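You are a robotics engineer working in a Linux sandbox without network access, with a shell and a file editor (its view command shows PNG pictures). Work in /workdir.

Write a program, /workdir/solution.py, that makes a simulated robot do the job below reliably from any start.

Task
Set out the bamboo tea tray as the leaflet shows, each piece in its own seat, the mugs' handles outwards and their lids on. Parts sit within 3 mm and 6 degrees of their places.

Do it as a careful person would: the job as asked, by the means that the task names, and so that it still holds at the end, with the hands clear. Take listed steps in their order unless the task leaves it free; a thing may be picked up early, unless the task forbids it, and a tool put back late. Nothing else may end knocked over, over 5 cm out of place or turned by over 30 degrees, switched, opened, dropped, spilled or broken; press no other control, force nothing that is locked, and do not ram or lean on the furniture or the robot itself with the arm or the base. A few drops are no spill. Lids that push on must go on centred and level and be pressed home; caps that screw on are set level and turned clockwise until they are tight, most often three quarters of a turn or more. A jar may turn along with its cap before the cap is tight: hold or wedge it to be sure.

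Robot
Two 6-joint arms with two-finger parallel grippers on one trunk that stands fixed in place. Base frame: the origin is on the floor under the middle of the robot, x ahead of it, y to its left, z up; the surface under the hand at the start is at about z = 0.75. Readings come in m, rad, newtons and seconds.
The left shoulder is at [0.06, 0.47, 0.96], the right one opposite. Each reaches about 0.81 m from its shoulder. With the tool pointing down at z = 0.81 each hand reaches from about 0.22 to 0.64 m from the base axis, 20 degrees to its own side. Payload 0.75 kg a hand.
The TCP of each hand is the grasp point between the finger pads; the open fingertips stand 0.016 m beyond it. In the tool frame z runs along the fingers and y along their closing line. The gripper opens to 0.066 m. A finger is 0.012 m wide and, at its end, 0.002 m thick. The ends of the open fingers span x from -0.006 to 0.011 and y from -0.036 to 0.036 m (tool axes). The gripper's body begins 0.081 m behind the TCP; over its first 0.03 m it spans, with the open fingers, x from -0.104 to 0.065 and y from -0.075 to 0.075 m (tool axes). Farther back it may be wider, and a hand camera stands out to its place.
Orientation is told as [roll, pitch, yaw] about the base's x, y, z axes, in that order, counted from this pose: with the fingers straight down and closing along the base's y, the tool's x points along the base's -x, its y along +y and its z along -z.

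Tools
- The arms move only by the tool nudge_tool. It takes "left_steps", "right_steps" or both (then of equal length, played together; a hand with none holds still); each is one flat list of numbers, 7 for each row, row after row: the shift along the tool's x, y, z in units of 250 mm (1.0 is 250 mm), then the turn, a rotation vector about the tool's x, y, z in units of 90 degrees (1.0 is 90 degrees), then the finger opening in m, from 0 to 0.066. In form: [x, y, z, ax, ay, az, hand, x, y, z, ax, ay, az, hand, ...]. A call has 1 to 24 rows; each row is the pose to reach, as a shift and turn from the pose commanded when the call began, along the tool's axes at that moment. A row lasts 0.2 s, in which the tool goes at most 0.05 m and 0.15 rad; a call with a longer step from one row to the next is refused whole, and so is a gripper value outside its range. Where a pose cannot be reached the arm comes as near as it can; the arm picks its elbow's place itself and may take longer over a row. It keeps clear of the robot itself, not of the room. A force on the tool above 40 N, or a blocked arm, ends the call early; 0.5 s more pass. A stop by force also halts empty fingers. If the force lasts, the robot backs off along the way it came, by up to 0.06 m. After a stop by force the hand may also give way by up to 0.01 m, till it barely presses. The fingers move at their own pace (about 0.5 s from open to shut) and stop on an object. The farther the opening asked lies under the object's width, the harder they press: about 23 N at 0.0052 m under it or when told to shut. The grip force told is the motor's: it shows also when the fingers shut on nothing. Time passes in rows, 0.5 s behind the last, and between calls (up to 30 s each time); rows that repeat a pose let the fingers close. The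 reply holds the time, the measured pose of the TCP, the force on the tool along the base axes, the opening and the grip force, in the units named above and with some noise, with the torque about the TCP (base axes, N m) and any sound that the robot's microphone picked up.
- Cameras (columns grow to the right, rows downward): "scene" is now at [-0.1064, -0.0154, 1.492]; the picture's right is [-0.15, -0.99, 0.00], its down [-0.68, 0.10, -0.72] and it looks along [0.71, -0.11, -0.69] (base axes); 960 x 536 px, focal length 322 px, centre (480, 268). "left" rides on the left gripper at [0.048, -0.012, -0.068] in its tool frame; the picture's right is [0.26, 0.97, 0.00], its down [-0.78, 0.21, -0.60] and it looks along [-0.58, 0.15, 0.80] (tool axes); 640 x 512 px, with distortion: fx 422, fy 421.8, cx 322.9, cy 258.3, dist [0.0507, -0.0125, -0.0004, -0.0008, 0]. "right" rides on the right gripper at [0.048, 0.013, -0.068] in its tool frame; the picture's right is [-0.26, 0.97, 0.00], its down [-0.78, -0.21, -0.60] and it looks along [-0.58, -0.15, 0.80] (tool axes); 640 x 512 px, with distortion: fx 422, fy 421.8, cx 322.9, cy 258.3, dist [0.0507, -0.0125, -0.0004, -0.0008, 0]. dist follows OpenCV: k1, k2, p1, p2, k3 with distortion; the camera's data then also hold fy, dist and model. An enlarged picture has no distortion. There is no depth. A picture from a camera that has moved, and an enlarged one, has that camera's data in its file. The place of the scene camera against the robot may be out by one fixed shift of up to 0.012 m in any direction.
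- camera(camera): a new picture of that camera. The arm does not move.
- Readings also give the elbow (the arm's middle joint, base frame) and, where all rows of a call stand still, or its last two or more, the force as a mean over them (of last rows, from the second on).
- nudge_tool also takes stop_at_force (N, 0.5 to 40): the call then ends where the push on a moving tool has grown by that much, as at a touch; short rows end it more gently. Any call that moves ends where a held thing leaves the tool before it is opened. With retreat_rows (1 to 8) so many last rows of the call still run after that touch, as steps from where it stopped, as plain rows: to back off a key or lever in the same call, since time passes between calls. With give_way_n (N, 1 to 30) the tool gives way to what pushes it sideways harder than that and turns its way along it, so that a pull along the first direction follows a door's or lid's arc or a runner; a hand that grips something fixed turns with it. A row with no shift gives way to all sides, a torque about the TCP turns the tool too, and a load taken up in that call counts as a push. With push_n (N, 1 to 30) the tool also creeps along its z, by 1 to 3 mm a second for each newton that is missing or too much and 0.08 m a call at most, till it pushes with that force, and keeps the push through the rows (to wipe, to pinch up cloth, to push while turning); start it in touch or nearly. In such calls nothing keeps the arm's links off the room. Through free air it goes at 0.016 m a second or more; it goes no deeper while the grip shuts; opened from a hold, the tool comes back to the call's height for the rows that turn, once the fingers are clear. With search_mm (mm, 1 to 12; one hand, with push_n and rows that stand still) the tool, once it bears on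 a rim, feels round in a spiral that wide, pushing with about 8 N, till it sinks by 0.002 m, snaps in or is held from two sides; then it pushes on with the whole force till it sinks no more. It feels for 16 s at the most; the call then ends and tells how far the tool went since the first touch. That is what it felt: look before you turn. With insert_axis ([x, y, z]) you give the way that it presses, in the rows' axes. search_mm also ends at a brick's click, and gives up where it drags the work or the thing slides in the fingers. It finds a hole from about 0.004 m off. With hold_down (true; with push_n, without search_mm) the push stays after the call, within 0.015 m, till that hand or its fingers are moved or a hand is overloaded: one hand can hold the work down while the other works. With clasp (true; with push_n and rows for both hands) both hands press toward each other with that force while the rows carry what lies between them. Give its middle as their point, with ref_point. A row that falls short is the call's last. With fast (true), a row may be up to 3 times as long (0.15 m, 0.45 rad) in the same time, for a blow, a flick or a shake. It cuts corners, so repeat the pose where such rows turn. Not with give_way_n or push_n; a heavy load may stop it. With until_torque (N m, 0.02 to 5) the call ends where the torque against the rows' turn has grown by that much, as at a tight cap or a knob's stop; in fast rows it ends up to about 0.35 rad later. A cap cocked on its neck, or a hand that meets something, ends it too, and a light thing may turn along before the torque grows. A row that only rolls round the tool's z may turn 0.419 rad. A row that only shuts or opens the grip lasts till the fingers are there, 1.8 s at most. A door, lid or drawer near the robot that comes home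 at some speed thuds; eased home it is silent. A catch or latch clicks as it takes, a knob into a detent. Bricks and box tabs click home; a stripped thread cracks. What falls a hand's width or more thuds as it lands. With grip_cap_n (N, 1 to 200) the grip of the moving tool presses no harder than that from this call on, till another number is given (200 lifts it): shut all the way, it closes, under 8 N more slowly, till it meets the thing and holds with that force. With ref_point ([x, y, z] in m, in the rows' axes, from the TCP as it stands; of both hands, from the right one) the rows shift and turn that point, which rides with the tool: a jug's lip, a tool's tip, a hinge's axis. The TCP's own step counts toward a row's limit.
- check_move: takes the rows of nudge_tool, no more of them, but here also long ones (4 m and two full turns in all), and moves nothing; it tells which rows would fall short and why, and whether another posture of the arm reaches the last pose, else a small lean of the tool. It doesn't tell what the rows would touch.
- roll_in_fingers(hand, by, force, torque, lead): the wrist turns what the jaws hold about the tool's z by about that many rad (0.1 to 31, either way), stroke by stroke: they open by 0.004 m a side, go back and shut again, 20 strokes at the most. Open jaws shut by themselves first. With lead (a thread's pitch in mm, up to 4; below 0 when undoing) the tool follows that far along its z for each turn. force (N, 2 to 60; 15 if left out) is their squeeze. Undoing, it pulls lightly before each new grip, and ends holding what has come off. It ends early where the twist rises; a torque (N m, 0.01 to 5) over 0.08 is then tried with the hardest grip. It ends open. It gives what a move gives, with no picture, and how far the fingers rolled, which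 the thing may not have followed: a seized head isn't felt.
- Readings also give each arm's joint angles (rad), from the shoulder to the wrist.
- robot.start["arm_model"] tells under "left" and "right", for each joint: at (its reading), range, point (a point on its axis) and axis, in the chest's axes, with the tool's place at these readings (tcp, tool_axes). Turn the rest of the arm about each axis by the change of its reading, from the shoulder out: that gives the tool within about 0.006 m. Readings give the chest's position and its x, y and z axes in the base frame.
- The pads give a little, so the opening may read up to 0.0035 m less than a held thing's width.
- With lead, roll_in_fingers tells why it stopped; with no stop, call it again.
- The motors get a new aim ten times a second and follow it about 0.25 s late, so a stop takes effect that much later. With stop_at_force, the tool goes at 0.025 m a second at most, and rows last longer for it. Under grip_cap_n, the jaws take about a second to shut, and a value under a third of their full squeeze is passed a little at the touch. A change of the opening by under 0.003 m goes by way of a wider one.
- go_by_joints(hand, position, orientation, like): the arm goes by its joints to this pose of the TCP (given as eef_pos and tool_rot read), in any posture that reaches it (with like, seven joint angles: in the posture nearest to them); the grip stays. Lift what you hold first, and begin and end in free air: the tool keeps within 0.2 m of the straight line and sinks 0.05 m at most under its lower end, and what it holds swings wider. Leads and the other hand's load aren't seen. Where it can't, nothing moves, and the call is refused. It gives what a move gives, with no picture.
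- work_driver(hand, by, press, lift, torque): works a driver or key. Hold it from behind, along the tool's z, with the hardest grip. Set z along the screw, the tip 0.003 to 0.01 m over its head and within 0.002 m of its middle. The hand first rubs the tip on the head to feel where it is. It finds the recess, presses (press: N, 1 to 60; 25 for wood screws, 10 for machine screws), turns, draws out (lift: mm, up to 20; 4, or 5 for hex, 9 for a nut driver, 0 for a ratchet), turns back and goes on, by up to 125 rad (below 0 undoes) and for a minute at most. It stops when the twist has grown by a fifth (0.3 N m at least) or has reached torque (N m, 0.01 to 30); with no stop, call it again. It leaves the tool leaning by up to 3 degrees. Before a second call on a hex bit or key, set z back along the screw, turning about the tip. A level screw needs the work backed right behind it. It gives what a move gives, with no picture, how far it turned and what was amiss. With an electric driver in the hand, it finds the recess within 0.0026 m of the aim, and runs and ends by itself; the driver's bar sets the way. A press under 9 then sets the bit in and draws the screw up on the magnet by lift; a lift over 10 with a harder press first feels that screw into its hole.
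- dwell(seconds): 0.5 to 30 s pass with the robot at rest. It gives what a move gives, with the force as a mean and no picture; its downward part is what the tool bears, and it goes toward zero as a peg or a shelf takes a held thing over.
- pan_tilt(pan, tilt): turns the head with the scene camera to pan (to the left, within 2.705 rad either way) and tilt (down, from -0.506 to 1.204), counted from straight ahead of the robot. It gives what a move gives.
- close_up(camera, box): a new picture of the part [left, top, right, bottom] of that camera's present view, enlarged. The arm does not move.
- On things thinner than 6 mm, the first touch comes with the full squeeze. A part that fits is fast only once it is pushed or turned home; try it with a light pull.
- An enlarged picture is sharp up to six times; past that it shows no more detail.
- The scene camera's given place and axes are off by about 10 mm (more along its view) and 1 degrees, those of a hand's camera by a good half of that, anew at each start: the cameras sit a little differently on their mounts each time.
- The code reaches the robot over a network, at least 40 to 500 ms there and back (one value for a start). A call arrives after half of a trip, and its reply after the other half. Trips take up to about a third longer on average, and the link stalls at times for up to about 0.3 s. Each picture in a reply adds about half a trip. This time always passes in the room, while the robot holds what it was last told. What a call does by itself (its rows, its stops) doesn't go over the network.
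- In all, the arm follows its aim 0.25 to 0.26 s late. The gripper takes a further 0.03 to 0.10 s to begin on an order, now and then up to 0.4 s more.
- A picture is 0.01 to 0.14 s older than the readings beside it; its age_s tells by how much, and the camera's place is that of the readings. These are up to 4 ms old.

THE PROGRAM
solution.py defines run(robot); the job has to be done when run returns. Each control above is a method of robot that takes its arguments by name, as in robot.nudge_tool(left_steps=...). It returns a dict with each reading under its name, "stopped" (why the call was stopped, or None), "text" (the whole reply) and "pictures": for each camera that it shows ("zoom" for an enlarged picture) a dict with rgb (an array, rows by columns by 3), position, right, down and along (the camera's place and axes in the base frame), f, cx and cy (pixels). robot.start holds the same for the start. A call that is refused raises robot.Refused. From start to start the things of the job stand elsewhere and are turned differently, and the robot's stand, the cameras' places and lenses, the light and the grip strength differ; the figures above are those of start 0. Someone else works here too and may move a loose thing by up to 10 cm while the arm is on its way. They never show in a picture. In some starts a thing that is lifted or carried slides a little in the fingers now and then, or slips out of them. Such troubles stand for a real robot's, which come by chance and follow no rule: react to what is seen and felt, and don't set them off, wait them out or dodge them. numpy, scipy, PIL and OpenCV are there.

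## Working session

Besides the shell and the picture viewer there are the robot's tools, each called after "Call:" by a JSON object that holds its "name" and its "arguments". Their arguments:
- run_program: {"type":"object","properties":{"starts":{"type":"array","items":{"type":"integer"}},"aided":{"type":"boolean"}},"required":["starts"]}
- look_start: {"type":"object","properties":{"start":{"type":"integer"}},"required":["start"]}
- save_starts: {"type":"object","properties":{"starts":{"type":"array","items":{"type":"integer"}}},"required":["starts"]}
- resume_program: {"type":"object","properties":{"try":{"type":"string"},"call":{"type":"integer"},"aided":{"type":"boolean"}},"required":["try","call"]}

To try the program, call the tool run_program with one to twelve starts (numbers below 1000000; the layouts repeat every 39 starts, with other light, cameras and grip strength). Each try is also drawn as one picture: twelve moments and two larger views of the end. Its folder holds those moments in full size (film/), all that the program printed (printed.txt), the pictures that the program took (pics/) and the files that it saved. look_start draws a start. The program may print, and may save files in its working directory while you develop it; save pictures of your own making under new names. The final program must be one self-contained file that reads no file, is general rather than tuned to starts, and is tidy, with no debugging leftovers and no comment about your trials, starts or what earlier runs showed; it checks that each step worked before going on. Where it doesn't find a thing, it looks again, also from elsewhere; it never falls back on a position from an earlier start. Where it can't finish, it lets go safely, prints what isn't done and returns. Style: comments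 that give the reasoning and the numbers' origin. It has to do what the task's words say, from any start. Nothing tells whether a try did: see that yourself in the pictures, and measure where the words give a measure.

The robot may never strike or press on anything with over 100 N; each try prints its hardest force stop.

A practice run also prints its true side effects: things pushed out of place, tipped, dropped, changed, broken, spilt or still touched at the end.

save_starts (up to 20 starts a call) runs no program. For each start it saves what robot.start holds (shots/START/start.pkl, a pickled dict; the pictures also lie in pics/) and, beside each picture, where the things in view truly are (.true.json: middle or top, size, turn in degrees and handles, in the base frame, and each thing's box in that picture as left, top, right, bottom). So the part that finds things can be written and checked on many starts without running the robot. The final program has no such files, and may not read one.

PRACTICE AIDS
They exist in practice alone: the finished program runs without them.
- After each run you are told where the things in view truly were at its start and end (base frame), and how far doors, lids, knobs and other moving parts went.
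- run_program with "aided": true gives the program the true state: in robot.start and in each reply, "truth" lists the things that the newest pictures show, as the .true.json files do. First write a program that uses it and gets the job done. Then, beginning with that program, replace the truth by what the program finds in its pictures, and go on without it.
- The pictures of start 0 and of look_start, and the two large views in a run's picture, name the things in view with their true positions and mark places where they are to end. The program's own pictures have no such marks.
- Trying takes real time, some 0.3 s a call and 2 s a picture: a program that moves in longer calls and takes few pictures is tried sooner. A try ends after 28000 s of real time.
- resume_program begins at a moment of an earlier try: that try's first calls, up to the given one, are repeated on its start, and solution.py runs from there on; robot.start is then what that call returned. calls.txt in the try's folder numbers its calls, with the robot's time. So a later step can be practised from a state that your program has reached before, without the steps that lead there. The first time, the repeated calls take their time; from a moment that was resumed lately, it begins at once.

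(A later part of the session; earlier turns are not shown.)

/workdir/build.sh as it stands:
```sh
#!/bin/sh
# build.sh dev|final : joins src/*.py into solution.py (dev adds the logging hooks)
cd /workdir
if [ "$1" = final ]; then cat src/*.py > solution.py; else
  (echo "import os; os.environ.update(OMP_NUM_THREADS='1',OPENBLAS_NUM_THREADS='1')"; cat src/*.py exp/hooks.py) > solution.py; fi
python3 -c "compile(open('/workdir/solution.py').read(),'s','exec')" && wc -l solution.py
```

```bash
cd /workdir && cat src/f_belief.py src/d_view.py
```

```text
# --------------------------------------------------------------------------
# The estimate.  The hands lie degrees and millimetres from where they are read
# and the seats leave less than a millimetre, so one Kalman filter holds all
# that is uncertain: the arms' errors, the cameras' mounts and every pose.
# Each picture measures the things in it relative to its camera.
# --------------------------------------------------------------------------

def spreads(turns, shifts, about=np.zeros(3)):
    """The covariance of a pose that may turn about a point and shift by so much."""
    carry = np.eye(6)
    carry[3:, :3] = skew(about)
    sizes = np.concatenate([np.broadcast_to(turns, 3), np.broadcast_to(shifts, 3)])
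    return carry * sizes ** 2 @ carry.T


class Belief:
    SIZE = 210  # 2 arms of 24 numbers; 3 cameras, 3 boards and 20 pieces of 6

    def __init__(self):
        self.cov = np.zeros((self.SIZE, self.SIZE))
        self.nodes, self.used = [], 0

    def claim(self, node, count):
        self.nodes.append(node)
        self.used += count
        return slice(self.used - count, self.used)

    def reset(self, columns, cov):
        self.cov[columns] = self.cov[:, columns] = 0
        self.cov[columns, columns] = cov

    @staticmethod
    def link(camera, frame):
        """How a frame moves against a camera, along its own axes, as the estimate changes."""
        return np.linalg.solve(twist_map(frame.pose), frame.sway() - camera.sway())

    def doubt(self, camera, frame):
        link = self.link(camera, frame)
        return link @ self.cov @ link.T

    def absorb(self, camera, frame, fit, floor):
        """Takes in a fit; floor is the error that no number of edge points averages out."""
        seen = inv(camera.pose) @ fit.pose
        temper = np.linalg.inv(np.eye(6) + fit.info @ floor)
        info, pull = temper @ fit.info, temper @ fit.pull
        total = np.zeros(self.SIZE)
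        for attempt in range(4):
            link = self.link(camera, frame)
            miss = six_of(inv(frame.pose) @ camera.pose @ seen) + link @ total
            carried = self.cov @ link.T
            gain = carried @ np.linalg.inv(np.eye(6) + info @ link @ carried)
            step = gain @ (info @ miss + pull) - total
            total += step
            settled = attempt == 3 or np.abs(step).max() < 0.002
            if settled:
                self.cov -= gain @ info @ carried.T
                self.cov = (self.cov + self.cov.T) / 2
            for node in self.nodes:
                node.correct(step[node.columns])
            if settled:
                return


class Frame:
    """An uncertain pose that may ride on another."""

    def __init__(self, belief):
        self.belief, self.columns = belief, belief.claim(self, 6)
        self.parent, self.local = None, np.eye(4)

    @property
    def pose(self):
        return self.local if self.parent is None else self.parent.pose @ self.local

    def put(self, pose, cov, parent=None):
        self.parent = parent
        self.local = pose.copy() if parent is None else inv(parent.pose) @ pose
        self.belief.reset(self.columns, cov)

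    def loosen(self, cov):
        self.belief.cov[self.columns, self.columns] += cov

    def sway(self):
        """The twist of the frame for a change of each number of the estimate."""
        sway = np.zeros((6, Belief.SIZE)) if self.parent is None else self.parent.sway()
        sway[:, self.columns] += twist_map(self.pose)
        return sway

    def correct(self, step):
        """Moves the frame.  Its doubt stays put in space, lest a common shift seem measured."""
        if step.any():
            self.local = self.local @ small_pose(step)
            back, cov = twist_map(inv(small_pose(step))), self.belief.cov
            cov[self.columns] = back @ cov[self.columns]
            cov[:, self.columns] = cov[:, self.columns] @ back.T

    def rides_on(self, other):
        return self.parent is other or isinstance(self.parent, Frame) and self.parent.rides_on(other)


class Thing(Frame):
    """A board or a piece.  It is `known` while pictures confirm its estimated pose."""

    veil = False

    def __init__(self, belief, kind):
        super().__init__(belief)
        self.kind, self.mesh, self.name = kind, kind.mesh, kind.name
        self.known = False
        self.misses = 0  # pictures in a row that should have shown it and did not

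    @property
    def middle(self):
        return apply(self.pose, self.mesh.middle)

    def slack(self, turns, shifts):
        return spreads(turns, shifts, self.mesh.middle)

    def nudge(self, mm):
        """The covariance of a push by about so many mm; a board stays flat under it."""
        size = mm * MM
        if self.kind.is_board:
            return self.slack(np.array([0.02, 0.02, 1]) * size / self.mesh.radius,
                              np.array([1, 1, 0.02]) * size)
        return self.slack(size / max(self.mesh.radius, 30 * MM), size)

    def put(self, pose, cov, parent=None):
        super().put(pose, cov, parent)
        self.known, self.misses = True, 0


class Linkage:
    """Where a hand truly is, given its joints' readings.

    Each joint has an offset and gives under the torque on it, the shoulder is mounted a
    little off, and a rest ("play") changes as the arm moves.  The spreads are those that
    came out of fitting this model to pictures of the tray from many postures.
    """

    OFFSET = np.array([1.2, 0.6, 0.6, 3.0, 1.8, 2.2]) * DEG
    GIVE = np.full(6, 0.005)  # rad per N m
    PLAY = np.array([0.9, 1.0, 1.2, 2.0, 2.0, 2.0]) * 1e-3
    MOUNT = np.repeat([0.003, 1.5 * MM], 3)

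    def __init__(self, belief, side, joints):
        self.belief, self.side, self.columns = belief, side, belief.claim(self, 24)
        belief.reset(self.columns,
                     np.diag(np.concatenate([self.OFFSET, self.GIVE, self.PLAY, self.MOUNT]) ** 2))
        self.errors = np.zeros((4, 6))
        self.joints, self.load = joints, 0.0
        self.correct(np.zeros(24))

    def at(self, joints):
        """The true pose at these readings, with the joints' axes, places and torques."""
        offset, give, play, mount = self.errors
        torques = weight_torques(*chain(self.side, joints), self.load)
        pose, axes, places = chain(self.side, joints + offset + give * torques + play)
        foot = pose_of(pos=SHOULDER[self.side])
        return foot @ small_pose(mount) @ inv(foot) @ pose, axes, places, torques

    def readings_for(self, pose):
        """The readings at which the hand truly has a pose, and the reach to spare."""
        offset, give, play, mount = self.errors
        foot = pose_of(pos=SHOULDER[self.side])
        angles, spare = joints_for(self.side, foot @ inv(small_pose(mount)) @ inv(foot) @ pose)
        joints = angles - offset - play
        return joints - give * weight_torques(*chain(self.side, joints), self.load), spare

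    def correct(self, step):
        self.errors += step.reshape(4, 6)
        self.pose, self.axes, self.places, self.torques = self.at(self.joints)

    def sway(self):
        sway = np.zeros((6, Belief.SIZE))
        twists = joint_twists(self.axes, self.places)
        sway[:, self.columns] = np.hstack([twists, twists * self.torques, twists,
                                           twist_map(pose_of(pos=SHOULDER[self.side]))])
        return sway

    def note(self, joints):
        """Takes a new reading; the play is forgotten the more, the farther the arm went."""
        travel = np.abs(joints - self.joints).max()
        kept = np.exp(-travel / 0.25 - min(travel / 0.1, 0.05))
        play = slice(self.columns.start + 12, self.columns.start + 18)
        cov = self.belief.cov
        cov[play] *= kept
        cov[:, play] *= kept
        cov[play, play] += np.diag((1 - kept ** 2) * self.PLAY ** 2)
        self.errors[2] *= kept
        self.joints = joints
        self.correct(np.zeros(24))
# --------------------------------------------------------------------------
# Pictures: what the models should look like, and where their edges really are.
# --------------------------------------------------------------------------

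def told_pose(picture):
    """A camera's pose as told; the columns are the picture's right, down and along."""
    axes = np.column_stack([picture["right"], picture["down"], picture["along"]])
    return pose_of(Rotation.from_matrix(axes).as_matrix(), picture["position"])


class View:
    """An undistorted picture, and the camera whose estimated pose goes with it."""

    def __init__(self, picture, camera):
        self.camera = camera
        self.focal = float(picture["f"])
        self.centre = np.array([picture["cx"], picture["cy"]], float)
        rgb = np.ascontiguousarray(picture["rgb"])
        self.size = np.array(rgb.shape[1::-1])
        if picture.get("dist") is not None:
            lens = np.array([[self.focal, 0, self.centre[0]],
                             [0, picture.get("fy", self.focal), self.centre[1]], [0, 0, 1]])
            ideal = lens.copy()
            ideal[1, 1] = self.focal
            maps = cv2.initUndistortRectifyMap(lens, np.array(picture["dist"], float), None, ideal,
                                               rgb.shape[1::-1], cv2.CV_32FC2)
            rgb = cv2.remap(rgb, *maps, cv2.INTER_LINEAR, borderMode=cv2.BORDER_REPLICATE)
        else:
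            self.centre -= 0.5  # told from the picture's corner; used from the first pixel's middle
        self.rgb = rgb
        self.soft = cv2.GaussianBlur(rgb.astype(np.float32), (0, 0), 0.7)

    @property
    def pose(self):
        return self.camera.pose

    def local(self, points):
        pose = self.pose
        return (points - pose[:3, 3]) @ pose[:3, :3]

    def pixels(self, points):
        local = self.local(points)
        return self.centre + self.focal * local[..., :2] / np.maximum(local[..., 2:], 1e-4)

    def rays(self, pixels):
        """The directions through pixels in the camera's axes, of depth one."""
        flat = (pixels - self.centre) / self.focal
        return np.concatenate([flat, np.ones(flat.shape[:-1] + (1,))], axis=-1)

    def on_level(self, pixels, z):
        rays = self.rays(np.asarray(pixels, float)) @ self.pose[:3, :3].T
        return self.pose[:3, 3] + rays * (z - self.pose[2, 3]) / rays[..., 2:]

    def inside(self, pixels, border=0.0):
        return np.all((pixels >= border) & (pixels <= self.size - 1 - border), axis=-1)

    def sample(self, pixels, image=None):
        """Colours at an (n, m, 2) array of places."""
        return cv2.remap(self.soft if image is None else image, pixels.astype(np.float32), None,
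                         cv2.INTER_LINEAR, borderMode=cv2.BORDER_REPLICATE)


class Sight:
    """The faces that a view has in front of it around some pixels, ready for casting rays."""

    def __init__(self, view, bodies, pixels):
        self.view = view
        low, high = pixels.min(axis=0, initial=1e9) - 2, pixels.max(axis=0, initial=-1e9) + 2
        corners, owners, colours = [np.zeros((0, 3, 3))], [np.zeros(0, int)], [np.zeros((0, 3))]
        back = inv(view.pose)
        for index, body in enumerate(bodies):
            mesh, relative = body.mesh, back @ body.pose
            bounds = apply(relative, mesh.bounds)
            if bounds[:, 2].max() < 0:
                continue
            if bounds[:, 2].min() > 0.002:
                flat = view.centre + view.focal * bounds[:, :2] / bounds[:, 2:]
                if np.any(flat.min(axis=0) > high) or np.any(flat.max(axis=0) < low):
                    continue
            local = apply(relative, mesh.points)[mesh.triangles]
            facing = np.sum(mesh.normals @ relative[:3, :3].T * local[:, 0], axis=1) < 0
            facing &= local[:, :, 2].max(axis=1) > 0.004
            corners.append(local[facing])
            owners.append(np.full(facing.sum(), index))
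            # The light comes from above: upright faces show about 0.6 of a level one.
            lit = 0.6 + 0.4 * np.maximum(mesh.normals[facing] @ body.pose[2, :3], -0.3)
            colours.append(mesh.colours[facing] * lit[:, None])
        self.corners, self.owners = np.vstack(corners), np.concatenate(owners)
        self.colours = np.vstack(colours)
        depth = self.corners[:, :, 2:]
        flat = view.centre + view.focal * self.corners[:, :, :2] / np.maximum(depth, 1e-4)
        near = depth.min(axis=1) < 0.002
        self.low = np.where(near, -1e9, flat.min(axis=1)).astype(np.float32)
        self.high = np.where(near, 1e9, flat.max(axis=1)).astype(np.float32)

    def cast(self, pixels):
        """Depth, owner (-1 for none) and expected colour of what each pixel shows."""
        depth = np.full(len(pixels), np.inf)
        owner = np.full(len(pixels), -1)
        colour = np.tile(np.array(COUNTER, float), (len(pixels), 1))
        flat = pixels.astype(np.float32)
        pairs = [np.zeros((2, 0), int)]
        for part in np.array_split(np.argsort(flat[:, 0]), len(flat) // 150 + 1):
            if not len(part):
                continue
            faces = np.flatnonzero(np.all((self.low <= flat[part].max(axis=0))
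                                          & (self.high >= flat[part].min(axis=0)), axis=1))
            u, v = flat[part, :1], flat[part, 1:]
            low, high = self.low[faces], self.high[faces]
            i, j = np.nonzero((u >= low[:, 0]) & (u <= high[:, 0])
                              & (v >= low[:, 1]) & (v <= high[:, 1]))
            pairs.append(np.array([part[i], faces[j]]))
        ray, face = np.hstack(pairs)
        way = self.view.rays(pixels)[ray]
        a, b, c = np.moveaxis(self.corners[face], 1, 0)
        bc = np.cross(b, c)
        parts = [np.einsum("ij,ij->i", way, side) for side in (bc, np.cross(c, a), np.cross(a, b))]
        hit = (parts[0] <= 0) & (parts[1] <= 0) & (parts[2] <= 0) & (sum(parts) < 0)
        far = np.einsum("ij,ij->i", a, bc)[hit] / sum(parts)[hit]
        order = np.argsort(-far)
        order = order[far[order] > 0.004]
        ray, face = ray[hit][order], face[hit][order]
        depth[ray], owner[ray], colour[ray] = far[order], self.owners[face], self.colours[face]
        return depth, owner, colour


def outline_points(view, body, spacing, most):
    """Points along a body's creases and outlines, with their normals in the picture."""
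    mesh = body.mesh
    eye = apply(inv(body.pose), view.pose[:3, 3])
    facing = np.sum(mesh.normals * (eye - mesh.points[mesh.triangles[:, 0]]), axis=1) > 0
    first, second = facing[mesh.edge_faces].T
    ends = apply(body.pose, mesh.points[mesh.edges[(first != second) | (mesh.creased & first)]])
    ends = ends[view.local(ends)[:, :, 2].min(axis=1) > 0.012]
    flat = view.pixels(ends)
    near = np.all((flat.max(axis=1) > -150) & (flat.min(axis=1) < view.size + 150), axis=1)
    ends, flat = ends[near], flat[near]
    way = flat[:, 1] - flat[:, 0]
    length = np.minimum(np.linalg.norm(way, axis=1), view.size[0])
    total = np.cumsum(length)
    if not len(total):
        return np.zeros((0, 3)), np.zeros((0, 2))
    step = max(spacing, total[-1] / most)
    marks = np.arange(step / 2, total[-1], step)
    edge = np.searchsorted(total, marks)
    part = 1 - (total[edge] - marks) / length[edge]
    points = ends[edge, 0] + part[:, None] * (ends[edge, 1] - ends[edge, 0])
    return points, unit(way[edge][:, ::-1] * [1, -1])


def brightness_and_hue(logs):
    """Splits log colours into brightness and two numbers that shade leaves alone."""
    return logs.mean(axis=-1), np.stack([(logs[..., 0] - logs[..., 2]) / 2 ** 0.5,
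                                         (2 * logs[..., 1] - logs[..., 0] - logs[..., 2]) / 6 ** 0.5],
                                        axis=-1)


def log_colour(rgb):
    return np.log(np.maximum(rgb, 0) + 8.0)  # the offset calms the grain in dark places


class Edges:
    """The edge points of a body that a view should show, with the step in colour at each."""

    def __init__(self, view, body, others, spacing=4.0, most=500):
        self.view = view
        points, normals = outline_points(view, body, spacing, most)
        pixels = view.pixels(points)
        self.total = len(points)
        keep = np.flatnonzero(view.inside(pixels, 6))
        bodies = [body] + others
        sight = Sight(view, bodies, pixels[keep])
        depth = view.local(points[keep])[:, 2]
        keep = keep[sight.cast(pixels[keep])[0] > depth - 0.7 * MM]
        offsets = 1.3 * normals[keep]
        depth, owner, colour = sight.cast(np.vstack([pixels[keep] - offsets, pixels[keep] + offsets]))
        veiled = np.array([each.veil for each in bodies] + [False])[owner].reshape(2, -1).any(axis=0)
        before, after = log_colour(colour).reshape(2, -1, 3)
        shown = ~veiled & (np.abs(after - before).max(axis=1) > 0.02)
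        # Two like faces, one behind the other, still part at an outline.
        shown |= ~veiled & (np.ptp(np.minimum(depth, 9).reshape(2, -1), axis=0) > 5 * MM)
        keep = keep[shown]
        self.points, self.normals, self.pixels = points[keep], normals[keep], pixels[keep]
        self.step_light = (after - before)[shown].mean(axis=1)
        paints = colour.reshape(2, -1, 3)[:, shown]
        hued = (paints.max(axis=2) > BLACK[0] + 0.1).all(axis=0)  # black takes on any hue around it
        self.step_hue = 0.8 * brightness_and_hue(np.log(paints[1] / paints[0]))[1] * hued[:, None]

    def __len__(self):
        return len(self.points)

    def likeness(self, before, after, rows=slice(None)):
        """How well the step between two colours suits each edge's expected one (0 to 1)."""
        light, hue = brightness_and_hue(log_colour(after) - log_colour(before))
        want_light, want_hue = self.step_light[rows, None], self.step_hue[rows, None]
        wanted = np.linalg.norm(want_hue, axis=-1)
        strength = np.sqrt(light ** 2 + 2.5 * np.sum(hue ** 2, axis=-1))
        # Blur and colour cast scale a change of hue, so its direction counts, not its size.
        along = np.sum(hue * unit(want_hue), axis=-1)
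        stray = np.linalg.norm(hue - np.clip(along, 0.25 * wanted, 1.3 * wanted)[..., None]
                               * unit(want_hue), axis=-1)
        # A sheen pales the brighter face, so a foreseen step in brightness excuses some hue.
        foreseen = np.sqrt(np.maximum(light * want_light, 0))
        fit = 1 / (1 + (stray / (0.05 + 0.1 * wanted + 0.1 * np.abs(light) + 0.2 * foreseen)) ** 2)
        # Where the hue must change, that tells an edge from a shadow's.  Elsewhere the
        # brightness has to do: shade can reverse its step, but seldom a large one.
        by_hue = np.clip(wanted / 0.1 - 0.8, 0, 1)
        sign = np.where(light * want_light < 0, 0.15 + 0.7 * np.exp(-np.abs(want_light) / 0.2), 1.0)
        fit *= (by_hue * np.clip(along / (0.3 * wanted + 1e-6), 0.1, 1) * (0.7 + 0.3 * sign)
                + (1 - by_hue) * sign)
        return fit * strength ** 2 / (strength ** 2 + 0.07 ** 2)

    def best_shift(self, covariance):
        """The shift of all points in the picture that suits it best, and the search's pitch."""
        rows = np.linspace(0, len(self) - 1, min(len(self), 110)).astype(int)
        spread = np.sqrt(np.diag(covariance))
        reach = np.minimum(3 * spread + 2, 90)
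        pitch = max(1.5, np.sqrt(reach.prod()) / 13)
        image = cv2.GaussianBlur(self.view.soft, (0, 0), 0.45 * pitch)
        axes = [np.arange(-(r // pitch), r // pitch + 1) * pitch for r in reach]
        shifts = np.stack(np.meshgrid(*axes), axis=-1).reshape(-1, 2)
        places = self.pixels[rows, None] + shifts
        across = (0.8 + 0.7 * pitch) * self.normals[rows, None]
        score = self.likeness(self.view.sample(places - across, image),
                              self.view.sample(places + across, image), rows)
        score = np.where(self.view.inside(places), score, score.mean()).mean(axis=0)
        unlikely = np.sum(shifts @ np.linalg.inv(covariance + np.eye(2)) * shifts, axis=1)
        return shifts[np.argmax(score - 0.004 * unlikely)], pitch

    def search(self, shifts, reach):
        """Steps in colour along each normal: their offsets and their likeness, best first."""
        marks = np.arange(-reach - 3, reach + 3.1, 0.5)
        middle = self.pixels + shifts
        tangents = self.normals[:, ::-1] * [1, -1]
        line = middle[:, None] + marks[None, :, None] * self.normals[:, None]
        profile = sum(self.view.sample(line + k * tangents[:, None]) for k in (-1.5, 0, 1.5)) / 3
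        slope = np.linalg.norm(profile[:, 2:] - profile[:, :-2], axis=-1)[:, 3:-3]
        like = self.likeness(profile[:, :-8], profile[:, 8:])[:, 1:-1]
        left, mid, right = slope[:, :-2], slope[:, 1:-1], slope[:, 2:]
        like *= (mid > left) & (mid >= right) & self.view.inside(line[:, 5:-5], 2)
        # Sharpening draws a faint false step on both sides of each strong one.
        like *= np.minimum(1.6 * mid / (cv2.dilate(mid, np.ones((1, 15))) + 1e-6), 1) ** 3
        offsets = marks[5:-5] + 0.25 * (left - right) / np.minimum(left - 2 * mid + right, -1e-6)
        offsets += np.sum(shifts * self.normals, axis=1)[:, None]
        best = np.argsort(-like, axis=1)[:, :5]
        self.offsets = np.take_along_axis(offsets, best, axis=1)
        self.likes = np.take_along_axis(like, best, axis=1)

    def gradients(self, directions):
        """How far each point moves along a direction of the picture, per twist of its body."""
        local = self.view.local(self.points)
        flat = local[:, :2] / local[:, 2:]
        way = np.column_stack([directions, -np.sum(directions * flat, axis=1)])
        way = (way * self.view.focal / local[:, 2:]) @ self.view.pose[:3, :3].T
        return np.hstack([np.cross(self.points, way), way])

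    def matches(self, expected, spread):
        """Each point's offset to its likeliest step, and the trust in it (0 to 1)."""
        weights = self.likes * np.exp(-0.5 * ((self.offsets - expected[:, None])
                                              / np.reshape(spread, (-1, 1))) ** 2)
        best = np.argmax(weights, axis=1)
        rows = np.arange(len(best))
        top = weights[rows, best]
        return self.offsets[rows, best], top / (weights.sum(axis=1) + 0.25)

    def confirmed(self, expected):
        """How well each point has a step at the expected offset that runs along its edge."""
        likes = self.likes * np.exp(-0.5 * (self.offsets - expected[:, None]) ** 2)
        middle = self.pixels + expected[:, None] * self.normals
        ways = np.stack([self.normals, self.normals[:, ::-1] * [1, -1]], axis=1)
        across, along = np.sum((self.view.sample(middle[:, None] + 1.2 * ways)
                                - self.view.sample(middle[:, None] - 1.2 * ways)) ** 2, axis=-1).T
        straight = np.clip((across / (across + along + 1e-6) - 0.55) / 0.3, 0, 1)
        return np.minimum(likes.max(axis=1) / 0.45, 1) * straight


class Fit:
    """A body's pose fitted to one view, starting from a guess with a covariance in its own axes.

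    support: the share of its visible edges that the picture confirms.
    info, pull: curvature and slope of the picture's likelihood at the fitted pose.
    """

    FEWEST = 14  # edge points; fewer say nothing about a body

    def __init__(self, view, mesh, pose, prior, others):
        self.pose, self.support = pose, 0.0
        self.offset, self.info = np.zeros(6), np.zeros((6, 6))
        stiffness = np.linalg.inv(prior)
        doubt = prior
        for attempt in range(5):
            edges = Edges(view, Body(mesh, self.pose), others)
            self.count, self.total = len(edges), edges.total
            if self.count < self.FEWEST:
                self.support = 0.0
                return
            own = twist_map(self.pose)
            slopes = edges.gradients(edges.normals) @ own
            step = np.zeros(6)
            if attempt == 0:
                step, doubt = self.slide(edges, own, prior)
            step = self.settle(edges, slopes, step, doubt, stiffness)
            self.offset += step
            self.pose = self.pose @ small_pose(step)
            moved = np.abs(slopes @ step).max()
            if moved < 1.5:
                break
            doubt = prior * min(1.0, (0.3 * moved) ** 2 / np.sum(slopes @ prior * slopes, axis=1).mean())
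        self.pull = stiffness @ self.offset

    def evidence(self):
        """How much of the picture a found thing explains; most things stand upright."""
        return (self.merit - 0.35) * self.count * (1.3 if self.pose[2, 2] > 0.85 else 1.0)

    @staticmethod
    def slide(edges, own, prior):
        """Where the guess is vague, first finds the shift of the whole outline."""
        across = np.array([edges.gradients(np.tile(way, (len(edges), 1))).mean(axis=0)
                           for way in np.eye(2)]) @ own
        spread = across @ prior @ across.T
        if np.diag(spread).max() < 2.5 ** 2:
            return np.zeros(6), prior
        shift, pitch = edges.best_shift(spread)
        gain = prior @ across.T @ np.linalg.inv(spread + pitch ** 2 * np.eye(2))
        return gain @ shift, prior - gain @ across @ prior

    def settle(self, edges, slopes, step, doubt, stiffness):
        """Pairs points with steps in colour, ever more narrowly, and solves for the pose."""
        own = twist_map(self.pose)
        shifts = np.column_stack([edges.gradients(np.tile(way, (len(edges), 1))) @ own @ step
                                  for way in np.eye(2)])
        spread = np.sqrt(np.sum(slopes @ doubt * slopes, axis=1))
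        edges.search(shifts, int(min(2.5 * np.percentile(spread, 85) + 2, 24)))
        # Errors of model and blur run alike along an edge: some 60 points count, to half a pixel.
        worth = min(1.0, 60 / len(edges)) / 0.5 ** 2
        for narrowing in 0.65 ** np.arange(8):
            width = np.hypot(narrowing * spread, 0.7)
            offsets, trust = edges.matches(slopes @ step, width)
            weighted = slopes.T * trust * worth * (0.7 / width)
            self.info = weighted @ slopes
            step = np.linalg.solve(self.info + stiffness, weighted @ offsets - stiffness @ self.offset)
        self.confirmed, self.pixels = edges.confirmed(slopes @ step), edges.pixels + shifts
        self.support = self.confirmed.mean()
        return step
```

```bash
cd /workdir && cat exp/dev.py && ls runs && ls runs/007_start0 && cat shots/0/pics/*scene*.true.json | head -50
```

```text
import json,pickle,glob,os,sys,time
def src(*names):
    for n in names: exec(compile(open('/workdir/src/'+n+'.py').read(),n,'exec'),globals())
def load(f):
    import cv2,numpy as np
    f=f[:-4] if f.endswith('.png') else f
    d=json.load(open(f+'.json')); d={k:np.array(v) if isinstance(v,list) else v for k,v in d.items()}; d['rgb']=cv2.imread(f+'.png')[...,::-1].copy(); return d
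def draw(view,targets,bodies,k=1,gain=1.6,crop=None,spacing=3):
    im=(255*np.clip(view.rgb/255*gain,0,1)**0.8).astype(np.uint8)[...,::-1].copy()
    im=cv2.resize(im,None,fx=k,fy=k,interpolation=cv2.INTER_CUBIC if k>1 else cv2.INTER_AREA); P=[]
    for t in targets:
        e=Edges(view,t,[b for b in bodies if b is not t],spacing,1500)
        if len(e):
            e.search(np.zeros((len(e),2)),3); off,w=e.matches(np.zeros(len(e)),1.0); P.append(e.pixels)
            for p,ww in zip((e.pixels+0.5)*k-0.5,w): cv2.circle(im,(int(round(p[0])),int(round(p[1]))),0 if k<2 else 1,(0,255,0) if ww>0.35 else (255,0,255),-1)
    if crop and P:
        P=np.vstack(P); a=np.maximum((P.min(0)-crop)*k,0).astype(int); b=((P.max(0)+crop)*k).astype(int); im=im[a[1]:b[1],a[0]:b[0]]
    return im
TRUE_NAME={'bamboo':'tray','infuser mug':'mug','tea infuser':'infuser','lid':'lid','spoon':'spoon','organiser':'organiser','divider':'divider','milk':'milk','breakfast':'red carton','masala':'yellow carton','mint':'green carton','sugar':'sugar stick','coffee':'coffee stick'}
def true_name(n):
    for k,v in TRUE_NAME.items():
        if k in n: return v
def compare(thing,truth):
    c=[t for t in truth if true_name(t['name'])==thing.name]
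    if not c: return None
    t=min(c,key=lambda t:np.linalg.norm(np.array(t['centre'])-thing.middle)); return (thing.middle-t['centre'])*1e3,t
def sheet(out,ims,W=1700):
    rows=[[]]
    for i in ims:
        if sum(j.shape[1] for j in rows[-1])+i.shape[1]>W and rows[-1]: rows.append([])
        rows[-1].append(i)
    R=[]
    for r in rows:
        h=max(i.shape[0] for i in r); R.append(np.hstack([np.pad(i,((0,h-i.shape[0]),(0,2),(0,0))) for i in r]))
    w=max(r.shape[1] for r in R)
    cv2.imwrite(out,np.vstack([np.pad(r,((0,2),(0,w-r.shape[1]),(0,0))) for r in R]))
002_start0
003_start2
004_start18
004_start2
004_start9
005_start15
005_start2
005_start3
006_start1
006_start2
006_start4
007_start0
007_start11
007_start14
007_start17
007_start18
007_start5
007_start9
calls.txt
film
film.png
near.txt
pics
printed.txt
solution.py
truth.pkl
{"time_s": 0.0, "things": [{"name": "bamboo tea tray", "centre": [0.54, 0.005, 0.77], "size": [0.34, 0.24, 0.04], "yaw": -90.0, "tilt": 0, "foot_top_z": [0.75, 0.79], "box": [376, 262, 501, 338]}, {"name": "infuser mug", "centre": [0.643, 0.481, 0.794], "size": [0.1, 0.066, 0.085], "yaw": 110.0, "tilt": 10, "foot_top_z": [0.741, 0.846], "box": [252, 261, 298, 295]}, {"name": "tea infuser", "centre": [0.523, 0.533, 0.782], "size": [0.066, 0.063, 0.064], "yaw": 150.0, "tilt": 0, "foot_top_z": [0.75, 0.814], "box": [224, 302, 258, 332]}, {"name": "wooden mug lid", "centre": [0.358, 0.243, 0.77], "size": [0.06, 0.06, 0.028], "yaw": 158.0, "tilt": 20, "foot_top_z": [0.744, 0.797], "box": [334, 347, 359, 372]}, {"name": "tray spoon", "centre": [0.437, 0.302, 0.764], "size": [0.026, 0.124, 0.012], "yaw": 9.0, "tilt": 0, "foot_top_z": [0.758, 0.769], "box": [303, 330, 353, 345]}, {"name": "infuser mug", "centre": [0.646, 0.246, 0.801], "size":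 [0.1, 0.066, 0.085], "yaw": 0.0, "tilt": 0, "foot_top_z": [0.758, 0.843], "box": [347, 271, 364, 291]}, {"name": "tea infuser", "centre": [0.407, 0.452, 0.787], "size": [0.066, 0.063, 0.064], "yaw": 39.0, "tilt": 19, "foot_top_z": [0.742, 0.832], "box": [238, 333, 277, 364]}, {"name": "wooden mug lid", "centre": [0.371, -0.012, 0.764], "size": [0.06, 0.06, 0.028], "yaw": -171.0, "tilt": 0, "foot_top_z": [0.75, 0.778], "box": [437, 333, 460, 354]}, {"name": "tray spoon", "centre": [0.615, 0.322, 0.771], "size": [0.026, 0.124, 0.012], "yaw": -90.0, "tilt": 0, "foot_top_z": [0.765, 0.776], "box": [326, 293, 331, 304]}, {"name": "tea organiser", "centre": [0.64, -0.312, 0.778], "size": [0.154, 0.042, 0.04], "yaw": -90.0, "tilt": 0, "foot_top_z": [0.758, 0.798], "box": [507, 247, 557, 267]}, {"name": "divider", "centre": [0.485, -0.222, 0.784], "size": [0.004, 0.034, 0.052], "yaw": -90.0, "tilt": 0, "foot_top_z": [0.758, 0.81], "box": [514, 285, 519, 303]}, {"name": "milk portion", "centre": [0.485, -0.33, 0.771], "size": [0.039, 0.039, 0.026], "yaw": -90.0, "tilt": 0, "foot_top_z": [0.758, 0.784], "box": [545, 286, 559, 300]}, {"name": "divider", "centre": [0.485, -0.272, 0.784], "size": [0.004, 0.034, 0.052], "yaw": -90.0, "tilt": 0, "foot_top_z": [0.758, 0.81], "box": [530, 283, 536, 301]}, {"name": "milk portion", "centre": [0.485, -0.4, 0.771], "size": [0.039, 0.039, 0.026], "yaw": -90.0, "tilt": 0, "foot_top_z": [0.758, 0.784], "box": [568, 283, 582, 298]}, {"name": "breakfast tea carton", "centre": [0.701, -0.148, 0.782], "size": [0.043, 0.027, 0.064], "yaw": 21.0, "tilt": 0, "foot_top_z": [0.75, 0.814]}, {"name": "masala tea carton", "centre": [0.399, -0.473, 0.763], "size": [0.043, 0.027, 0.064], "yaw": -136.0, "tilt": 90, "foot_top_z": [0.75, 0.777], "box": [596, 299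, 622, 326]}]}
```

```bash
cd /workdir && ./build.sh dev && free -m
```

```text
2649 solution.py
               total        used        free      shared  buff/cache   available
Mem:            3987         347        3592          13         264        3639
Swap:              0           0           0
```

Call:
{"name": "run_program", "arguments": {"starts": [0,1,2,3,4,5,6,7], "aided": true}}

```text
start 0: the program ran to its end; ended at 74 s after 31 calls; force stops 0; side effects: none; picture: runs/008_start0/film.png
truly, at the start (base frame, m): bamboo tea tray middle [0.54, 0.005, 0.77], turned -90.0 degrees; infuser mug middle [0.643, 0.481, 0.794], turned 110.0 degrees; tea infuser middle [0.523, 0.533, 0.782], turned 150.0 degrees; wooden mug lid middle [0.358, 0.243, 0.77], turned 158.0 degrees; tray spoon middle [0.437, 0.302, 0.764], turned 9.0 degrees; infuser mug middle [0.646, 0.246, 0.801], turned 0.0 degrees; tea infuser middle [0.407, 0.452, 0.787], turned 39.0 degrees; wooden mug lid middle [0.371, -0.012, 0.764], turned -171.0 degrees; tray spoon middle [0.615, 0.322, 0.771], turned -90.0 degrees; tea organiser middle [0.64, -0.312, 0.778], turned -90.0 degrees; divider middle [0.485, -0.222, 0.784], turned -90.0 degrees; milk portion middle [0.485, -0.33, 0.771], turned -90.0 degrees; divider middle [0.485, -0.272, 0.784], turned -90.0 degrees; milk portion middle [0.485, -0.4, 0.771], turned -90.0 degrees; breakfast tea carton middle [0.701, -0.148, 0.782], turned 21.0 degrees; masala tea carton middle [0.399, -0.473, 0.763], turned -136.0 degrees
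truly, at the end (base frame, m): bamboo tea tray middle [0.54, 0.005, 0.77], turned -90.0 degrees; infuser mug middle [0.643, 0.481, 0.794], turned 110.0 degrees; tea infuser middle [0.523, 0.533, 0.782], turned 150.0 degrees; wooden mug lid middle [0.358, 0.243, 0.77], turned 158.0 degrees; tray spoon middle [0.437, 0.302, 0.764], turned 9.0 degrees; infuser mug middle [0.646, 0.246, 0.801], turned 0.0 degrees; tea infuser middle [0.407, 0.452, 0.787], turned 39.0 degrees; wooden mug lid middle [0.371, -0.012, 0.764], turned -171.0 degrees; tray spoon middle [0.615, 0.322, 0.771], turned -90.0 degrees; tea organiser middle [0.64, -0.312, 0.778], turned -90.0 degrees; divider middle [0.485, -0.222, 0.784], turned -90.0 degrees; milk portion middle [0.485, -0.33, 0.771], turned -90.0 degrees; divider middle [0.485, -0.272, 0.784], turned -90.0 degrees; milk portion middle [0.485, -0.4, 0.771], turned -90.0 degrees; breakfast tea carton middle [0.701, -0.148, 0.782], turned 21.0 degrees; masala tea carton middle [0.399, -0.473, 0.763], turned -136.0 degrees

start 1: the program ran to its end; ended at 63 s after 32 calls; force stops 0; side effects: none; picture: runs/008_start1/film.png
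truly, at the start (base frame, m): bamboo tea tray middle [0.44, -0.095, 0.77], turned -90.0 degrees; infuser mug middle [0.575, 0.363, 0.793], turned -44.0 degrees; tea infuser middle [0.345, 0.14, 0.79], turned 92.0 degrees; wooden mug lid middle [0.259, 0.05, 0.764], turned 169.0 degrees; tray spoon middle [0.303, 0.23, 0.765], turned -114.0 degrees; infuser mug middle [0.627, 0.135, 0.797], turned -107.0 degrees; tea infuser middle [0.475, 0.165, 0.79], turned -13.0 degrees; wooden mug lid middle [0.251, 0.318, 0.769], turned 175.0 degrees; tray spoon middle [0.507, 0.232, 0.771], turned 88.0 degrees; tea organiser middle [0.54, -0.412, 0.778], turned -90.0 degrees; divider middle [0.385, -0.322, 0.784], turned -90.0 degrees; milk portion middle [0.385, -0.43, 0.771], turned -90.0 degrees; divider middle [0.385, -0.372, 0.784], turned -90.0 degrees; milk portion middle [0.307, -0.592, 0.763], turned 6.0 degrees; breakfast tea carton middle [0.465, -0.412, 0.79], turned -90.0 degrees; masala tea carton middle [0.465, -0.49, 0.79], turned -90.0 degrees
truly, at the end (base frame, m): bamboo tea tray middle [0.44, -0.095, 0.77], turned -90.0 degrees; infuser mug middle [0.575, 0.363, 0.793], turned -44.0 degrees; tea infuser middle [0.345, 0.14, 0.79], turned 92.0 degrees; wooden mug lid middle [0.259, 0.05, 0.764], turned 169.0 degrees; tray spoon middle [0.303, 0.23, 0.765], turned -114.0 degrees; infuser mug middle [0.627, 0.135, 0.797], turned -107.0 degrees; tea infuser middle [0.475, 0.165, 0.79], turned -13.0 degrees; wooden mug lid middle [0.251, 0.318, 0.769], turned 175.0 degrees; tray spoon middle [0.507, 0.232, 0.771], turned 88.0 degrees; tea organiser middle [0.54, -0.412, 0.778], turned -90.0 degrees; divider middle [0.385, -0.322, 0.784], turned -90.0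 degrees; milk portion middle [0.385, -0.43, 0.771], turned -90.0 degrees; divider middle [0.385, -0.372, 0.784], turned -90.0 degrees; milk portion middle [0.307, -0.592, 0.763], turned 6.0 degrees; breakfast tea carton middle [0.465, -0.412, 0.79], turned -90.0 degrees; masala tea carton middle [0.465, -0.49, 0.79], turned -90.0 degrees

start 2: the program ran to its end; ended at 72 s after 31 calls; force stops 0; side effects: none; picture: runs/008_start2/film.png
truly, at the start (base frame, m): bamboo tea tray middle [0.44, -0.045, 0.77], turned -90.0 degrees; infuser mug middle [0.552, 0.428, 0.793], turned -165.0 degrees; tea infuser middle [0.436, 0.192, 0.79], turned 170.0 degrees; wooden mug lid middle [0.274, 0.374, 0.772], turned 15.0 degrees; tray spoon middle [0.355, 0.272, 0.771], turned -90.0 degrees; infuser mug middle [0.548, 0.192, 0.801], turned 90.0 degrees; tea infuser middle [0.419, 0.434, 0.782], turned -5.0 degrees; wooden mug lid middle [0.325, 0.196, 0.772], turned -90.0 degrees; tray spoon middle [0.548, 0.339, 0.764], turned 98.0 degrees; tea organiser middle [0.54, -0.362, 0.778], turned -90.0 degrees; divider middle [0.385, -0.272, 0.784], turned -90.0 degrees; milk portion middle [0.238, -0.105, 0.763], turned 81.0 degrees; divider middle [0.385, -0.322, 0.784], turned -90.0 degrees; milk portion middle [0.294, -0.54, 0.763], turned -146.0 degrees; breakfast tea carton middle [0.465, -0.362, 0.79], turned -90.0 degrees; masala tea carton middle [0.465, -0.44, 0.79], turned -90.0 degrees
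truly, at the end (base frame, m): bamboo tea tray middle [0.44, -0.045, 0.77], turned -90.0 degrees; infuser mug middle [0.552, 0.428, 0.793], turned -165.0 degrees; tea infuser middle [0.436, 0.192, 0.79], turned 170.0 degrees; wooden mug lid middle [0.274, 0.374, 0.772], turned 15.0 degrees; tray spoon middle [0.355, 0.272, 0.771], turned -90.0 degrees; infuser mug middle [0.548, 0.192, 0.801], turned 90.0 degrees; tea infuser middle [0.419, 0.434, 0.782], turned -5.0 degrees; wooden mug lid middle [0.325, 0.196, 0.772], turned -90.0 degrees; tray spoon middle [0.548, 0.339, 0.764], turned 98.0 degrees; tea organiser middle [0.54, -0.362, 0.778], turned -90.0 degrees; divider middle [0.385, -0.272, 0.784], turned -90.0 degrees; milk portion middle [0.238, -0.105, 0.763], turned 81.0 degrees; divider middle [0.385, -0.322, 0.784], turned -90.0 degrees; milk portion middle [0.294, -0.54, 0.763], turned -146.0 degrees; breakfast tea carton middle [0.465, -0.362, 0.79], turned -90.0 degrees; masala tea carton middle [0.465, -0.44, 0.79], turned -90.0 degrees

start 3: the program ran to its end; ended at 75 s after 32 calls; force stops 0; side effects: none; picture: runs/008_start3/film.png
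truly, at the start (base frame, m): bamboo tea tray middle [0.49, -0.095, 0.77], turned -90.0 degrees; infuser mug middle [0.621, 0.321, 0.801], turned 75.0 degrees; tea infuser middle [0.484, 0.404, 0.782], turned 86.0 degrees; wooden mug lid middle [0.3, 0.329, 0.769], turned 13.0 degrees; tray spoon middle [0.305, 0.065, 0.756], turned -159.0 degrees; infuser mug middle [0.596, 0.146, 0.801], turned 0.0 degrees; tea infuser middle [0.358, 0.184, 0.79], turned 79.0 degrees; wooden mug lid middle [0.405, 0.286, 0.772], turned -68.0 degrees; tray spoon middle [0.5, 0.26, 0.768], turned -176.0 degrees; tea organiser middle [0.59, -0.412, 0.778], turned -90.0 degrees; divider middle [0.435, -0.322, 0.784], turned -90.0 degrees; milk portion middle [0.341, -0.592, 0.763], turned -120.0 degrees; divider middle [0.435, -0.372, 0.784], turned -90.0 degrees; milk portion middle [0.435, -0.5, 0.771], turned -90.0 degrees; breakfast tea carton middle [0.666, -0.185, 0.782], turned 56.0 degrees; masala tea carton middle [0.515, -0.49, 0.79], turned -90.0 degrees
truly, at the end (base frame, m): bamboo tea tray middle [0.49, -0.095, 0.77], turned -90.0 degrees; infuser mug middle [0.621, 0.321, 0.801], turned 75.0 degrees; tea infuser middle [0.484, 0.404, 0.782], turned 86.0 degrees; wooden mug lid middle [0.3, 0.329, 0.769], turned 13.0 degrees; tray spoon middle [0.305, 0.065, 0.756], turned -159.0 degrees; infuser mug middle [0.596, 0.146, 0.801], turned 0.0 degrees; tea infuser middle [0.358, 0.184, 0.79], turned 79.0 degrees; wooden mug lid middle [0.405, 0.286, 0.772], turned -68.0 degrees; tray spoon middle [0.5, 0.26, 0.768], turned -176.0 degrees; tea organiser middle [0.59, -0.412, 0.778], turned -90.0 degrees; divider middle [0.435, -0.322, 0.784], turned -90.0 degrees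; milk portion middle [0.341, -0.592, 0.763], turned -120.0 degrees; divider middle [0.435, -0.372, 0.784], turned -90.0 degrees; milk portion middle [0.435, -0.5, 0.771], turned -90.0 degrees; breakfast tea carton middle [0.666, -0.185, 0.782], turned 56.0 degrees; masala tea carton middle [0.515, -0.49, 0.79], turned -90.0 degrees

start 4: the program ran to its end; ended at 75 s after 32 calls; force stops 0; side effects: none; picture: runs/008_start4/film.png
truly, at the start (base frame, m): bamboo tea tray middle [0.49, -0.095, 0.77], turned -90.0 degrees; infuser mug middle [0.592, 0.362, 0.797], turned -35.0 degrees; tea infuser middle [0.464, 0.359, 0.786], turned 12.0 degrees; wooden mug lid middle [0.308, 0.311, 0.77], turned -89.0 degrees; tray spoon middle [0.378, 0.172, 0.764], turned -4.0 degrees; infuser mug middle [0.596, 0.146, 0.801], turned 0.0 degrees; tea infuser middle [0.443, 0.127, 0.79], turned 89.0 degrees; wooden mug lid middle [0.306, 0.138, 0.77], turned 20.0 degrees; tray spoon middle [0.629, 0.243, 0.761], turned 81.0 degrees; tea organiser middle [0.59, -0.412, 0.778], turned -90.0 degrees; divider middle [0.435, -0.322, 0.784], turned -90.0 degrees; milk portion middle [0.435, -0.43, 0.771], turned -90.0 degrees; divider middle [0.435, -0.372, 0.784], turned -90.0 degrees; milk portion middle [0.355, -0.591, 0.763], turned -85.0 degrees; breakfast tea carton middle [0.671, -0.25, 0.782], turned -50.0 degrees; masala tea carton middle [0.515, -0.49, 0.79], turned -90.0 degrees
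truly, at the end (base frame, m): bamboo tea tray middle [0.49, -0.095, 0.77], turned -90.0 degrees; infuser mug middle [0.592, 0.362, 0.797], turned -35.0 degrees; tea infuser middle [0.464, 0.359, 0.786], turned 12.0 degrees; wooden mug lid middle [0.308, 0.311, 0.77], turned -89.0 degrees; tray spoon middle [0.378, 0.172, 0.764], turned -4.0 degrees; infuser mug middle [0.596, 0.146, 0.801], turned 0.0 degrees; tea infuser middle [0.443, 0.127, 0.79], turned 89.0 degrees; wooden mug lid middle [0.306, 0.138, 0.77], turned 20.0 degrees; tray spoon middle [0.629, 0.243, 0.761], turned 81.0 degrees; tea organiser middle [0.59, -0.412, 0.778], turned -90.0 degrees; divider middle [0.435, -0.322, 0.784], turned -90.0 degrees; milk portion middle [0.435, -0.43, 0.771], turned -90.0 degrees; divider middle [0.435, -0.372, 0.784], turned -90.0 degrees; milk portion middle [0.355, -0.591, 0.763], turned -85.0 degrees; breakfast tea carton middle [0.671, -0.25, 0.782], turned -50.0 degrees; masala tea carton middle [0.515, -0.49, 0.79], turned -90.0 degrees

start 5: the program ran to its end; ended at 80 s after 34 calls; force stops 0; side effects: none; picture: runs/008_start5/film.png
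truly, at the start (base frame, m): bamboo tea tray middle [0.59, 0.105, 0.77], turned -90.0 degrees; infuser mug middle [0.708, 0.521, 0.801], turned 110.0 degrees; tea infuser middle [0.598, 0.567, 0.782], turned 170.0 degrees; wooden mug lid middle [0.449, 0.549, 0.77], turned -64.0 degrees; tray spoon middle [0.463, 0.391, 0.766], turned 61.0 degrees; infuser mug middle [0.696, 0.346, 0.801], turned 0.0 degrees; tea infuser middle [0.399, 0.223, 0.782], turned 47.0 degrees; wooden mug lid middle [0.411, 0.119, 0.764], turned -42.0 degrees; tray spoon middle [0.665, 0.422, 0.771], turned -90.0 degrees; tea organiser middle [0.69, -0.212, 0.778], turned -90.0 degrees; divider middle [0.535, -0.122, 0.784], turned -90.0 degrees; milk portion middle [0.535, -0.23, 0.771], turned -90.0 degrees; divider middle [0.535, -0.172, 0.784], turned -90.0 degrees; milk portion middle [0.45, -0.341, 0.768], turned 11.0 degrees; breakfast tea carton middle [0.615, -0.212, 0.79], turned -90.0 degrees; masala tea carton middle [0.615, -0.29, 0.79], turned -90.0 degrees
truly, at the end (base frame, m): bamboo tea tray middle [0.59, 0.105, 0.77], turned -90.0 degrees; infuser mug middle [0.708, 0.521, 0.801], turned 110.0 degrees; tea infuser middle [0.598, 0.567, 0.782], turned 170.0 degrees; wooden mug lid middle [0.449, 0.549, 0.77], turned -64.0 degrees; tray spoon middle [0.463, 0.391, 0.766], turned 61.0 degrees; infuser mug middle [0.696, 0.346, 0.801], turned 0.0 degrees; tea infuser middle [0.399, 0.223, 0.782], turned 47.0 degrees; wooden mug lid middle [0.411, 0.119, 0.764], turned -42.0 degrees; tray spoon middle [0.665, 0.422, 0.771], turned -90.0 degrees; tea organiser middle [0.69, -0.212, 0.778], turned -90.0 degrees; divider middle [0.535, -0.122, 0.784], turned -90.0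 degrees; milk portion middle [0.535, -0.23, 0.771], turned -90.0 degrees; divider middle [0.535, -0.172, 0.784], turned -90.0 degrees; milk portion middle [0.45, -0.341, 0.768], turned 11.0 degrees; breakfast tea carton middle [0.615, -0.212, 0.79], turned -90.0 degrees; masala tea carton middle [0.615, -0.29, 0.79], turned -90.0 degrees

start 6: the program ran to its end; ended at 89 s after 36 calls; force stops 0; side effects: none; picture: runs/008_start6/film.png
truly, at the start (base frame, m): bamboo tea tray middle [0.49, 0.105, 0.77], turned -90.0 degrees; infuser mug middle [0.549, 0.452, 0.801], turned -97.0 degrees; tea infuser middle [0.556, 0.584, 0.782], turned -179.0 degrees; wooden mug lid middle [0.322, 0.502, 0.772], turned -128.0 degrees; tray spoon middle [0.465, 0.539, 0.761], turned -173.0 degrees; infuser mug middle [0.596, 0.346, 0.801], turned 0.0 degrees; tea infuser middle [0.477, 0.346, 0.79], turned -90.0 degrees; wooden mug lid middle [0.316, 0.16, 0.764], turned -7.0 degrees; tray spoon middle [0.681, 0.362, 0.756], turned -175.0 degrees; tea organiser middle [0.59, -0.212, 0.778], turned -90.0 degrees; divider middle [0.435, -0.122, 0.784], turned -90.0 degrees; milk portion middle [0.325, -0.395, 0.763], turned -94.0 degrees; divider middle [0.435, -0.172, 0.784], turned -90.0 degrees; milk portion middle [0.435, -0.3, 0.771], turned -90.0 degrees; breakfast tea carton middle [0.515, -0.212, 0.79], turned -90.0 degrees; masala tea carton middle [0.515, -0.29, 0.79], turned -90.0 degrees
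truly, at the end (base frame, m): bamboo tea tray middle [0.49, 0.105, 0.77], turned -90.0 degrees; infuser mug middle [0.549, 0.452, 0.801], turned -97.0 degrees; tea infuser middle [0.556, 0.584, 0.782], turned -179.0 degrees; wooden mug lid middle [0.322, 0.502, 0.772], turned -128.0 degrees; tray spoon middle [0.465, 0.539, 0.761], turned -173.0 degrees; infuser mug middle [0.596, 0.346, 0.801], turned 0.0 degrees; tea infuser middle [0.477, 0.346, 0.79], turned -90.0 degrees; wooden mug lid middle [0.316, 0.16, 0.764], turned -7.0 degrees; tray spoon middle [0.681, 0.362, 0.756], turned -175.0 degrees; tea organiser middle [0.59, -0.212, 0.778], turned -90.0 degrees; divider middle [0.435, -0.122, 0.784], turned -90.0 degrees; milk portion middle [0.325, -0.395, 0.763], turned -94.0 degrees; divider middle [0.435, -0.172, 0.784], turned -90.0 degrees; milk portion middle [0.435, -0.3, 0.771], turned -90.0 degrees; breakfast tea carton middle [0.515, -0.212, 0.79], turned -90.0 degrees; masala tea carton middle [0.515, -0.29, 0.79], turned -90.0 degrees

start 7: the program ran to its end; ended at 69 s after 31 calls; force stops 0; side effects: none; picture: runs/008_start7/film.png
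truly, at the start (base frame, m): bamboo tea tray middle [0.54, 0.005, 0.77], turned -90.0 degrees; infuser mug middle [0.651, 0.457, 0.795], turned -111.0 degrees; tea infuser middle [0.534, 0.521, 0.782], turned 76.0 degrees; wooden mug lid middle [0.373, 0.413, 0.772], turned -69.0 degrees; tray spoon middle [0.455, 0.322, 0.771], turned -90.0 degrees; infuser mug middle [0.646, 0.246, 0.801], turned 0.0 degrees; tea infuser middle [0.527, 0.246, 0.79], turned -90.0 degrees; wooden mug lid middle [0.374, 0.254, 0.772], turned -52.0 degrees; tray spoon middle [0.685, 0.333, 0.76], turned -110.0 degrees; tea organiser middle [0.64, -0.312, 0.778], turned -90.0 degrees; divider middle [0.485, -0.222, 0.784], turned -90.0 degrees; milk portion middle [0.485, -0.33, 0.771], turned -90.0 degrees; divider middle [0.485, -0.272, 0.784], turned -90.0 degrees; milk portion middle [0.373, -0.469, 0.763], turned -48.0 degrees; breakfast tea carton middle [0.371, -0.061, 0.782], turned 163.0 degrees; masala tea carton middle [0.565, -0.39, 0.79], turned -90.0 degrees
truly, at the end (base frame, m): bamboo tea tray middle [0.54, 0.005, 0.77], turned -90.0 degrees; infuser mug middle [0.651, 0.457, 0.795], turned -111.0 degrees; tea infuser middle [0.534, 0.521, 0.782], turned 76.0 degrees; wooden mug lid middle [0.373, 0.413, 0.772], turned -69.0 degrees; tray spoon middle [0.455, 0.322, 0.771], turned -90.0 degrees; infuser mug middle [0.646, 0.246, 0.801], turned 0.0 degrees; tea infuser middle [0.527, 0.246, 0.79], turned -90.0 degrees; wooden mug lid middle [0.374, 0.254, 0.772], turned -52.0 degrees; tray spoon middle [0.685, 0.333, 0.76], turned -110.0 degrees; tea organiser middle [0.64, -0.312, 0.778], turned -90.0 degrees; divider middle [0.485, -0.222, 0.784], turned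 -90.0 degrees; milk portion middle [0.485, -0.33, 0.771], turned -90.0 degrees; divider middle [0.485, -0.272, 0.784], turned -90.0 degrees; milk portion middle [0.373, -0.469, 0.763], turned -48.0 degrees; breakfast tea carton middle [0.371, -0.061, 0.782], turned 163.0 degrees; masala tea carton middle [0.565, -0.39, 0.79], turned -90.0 degrees
```

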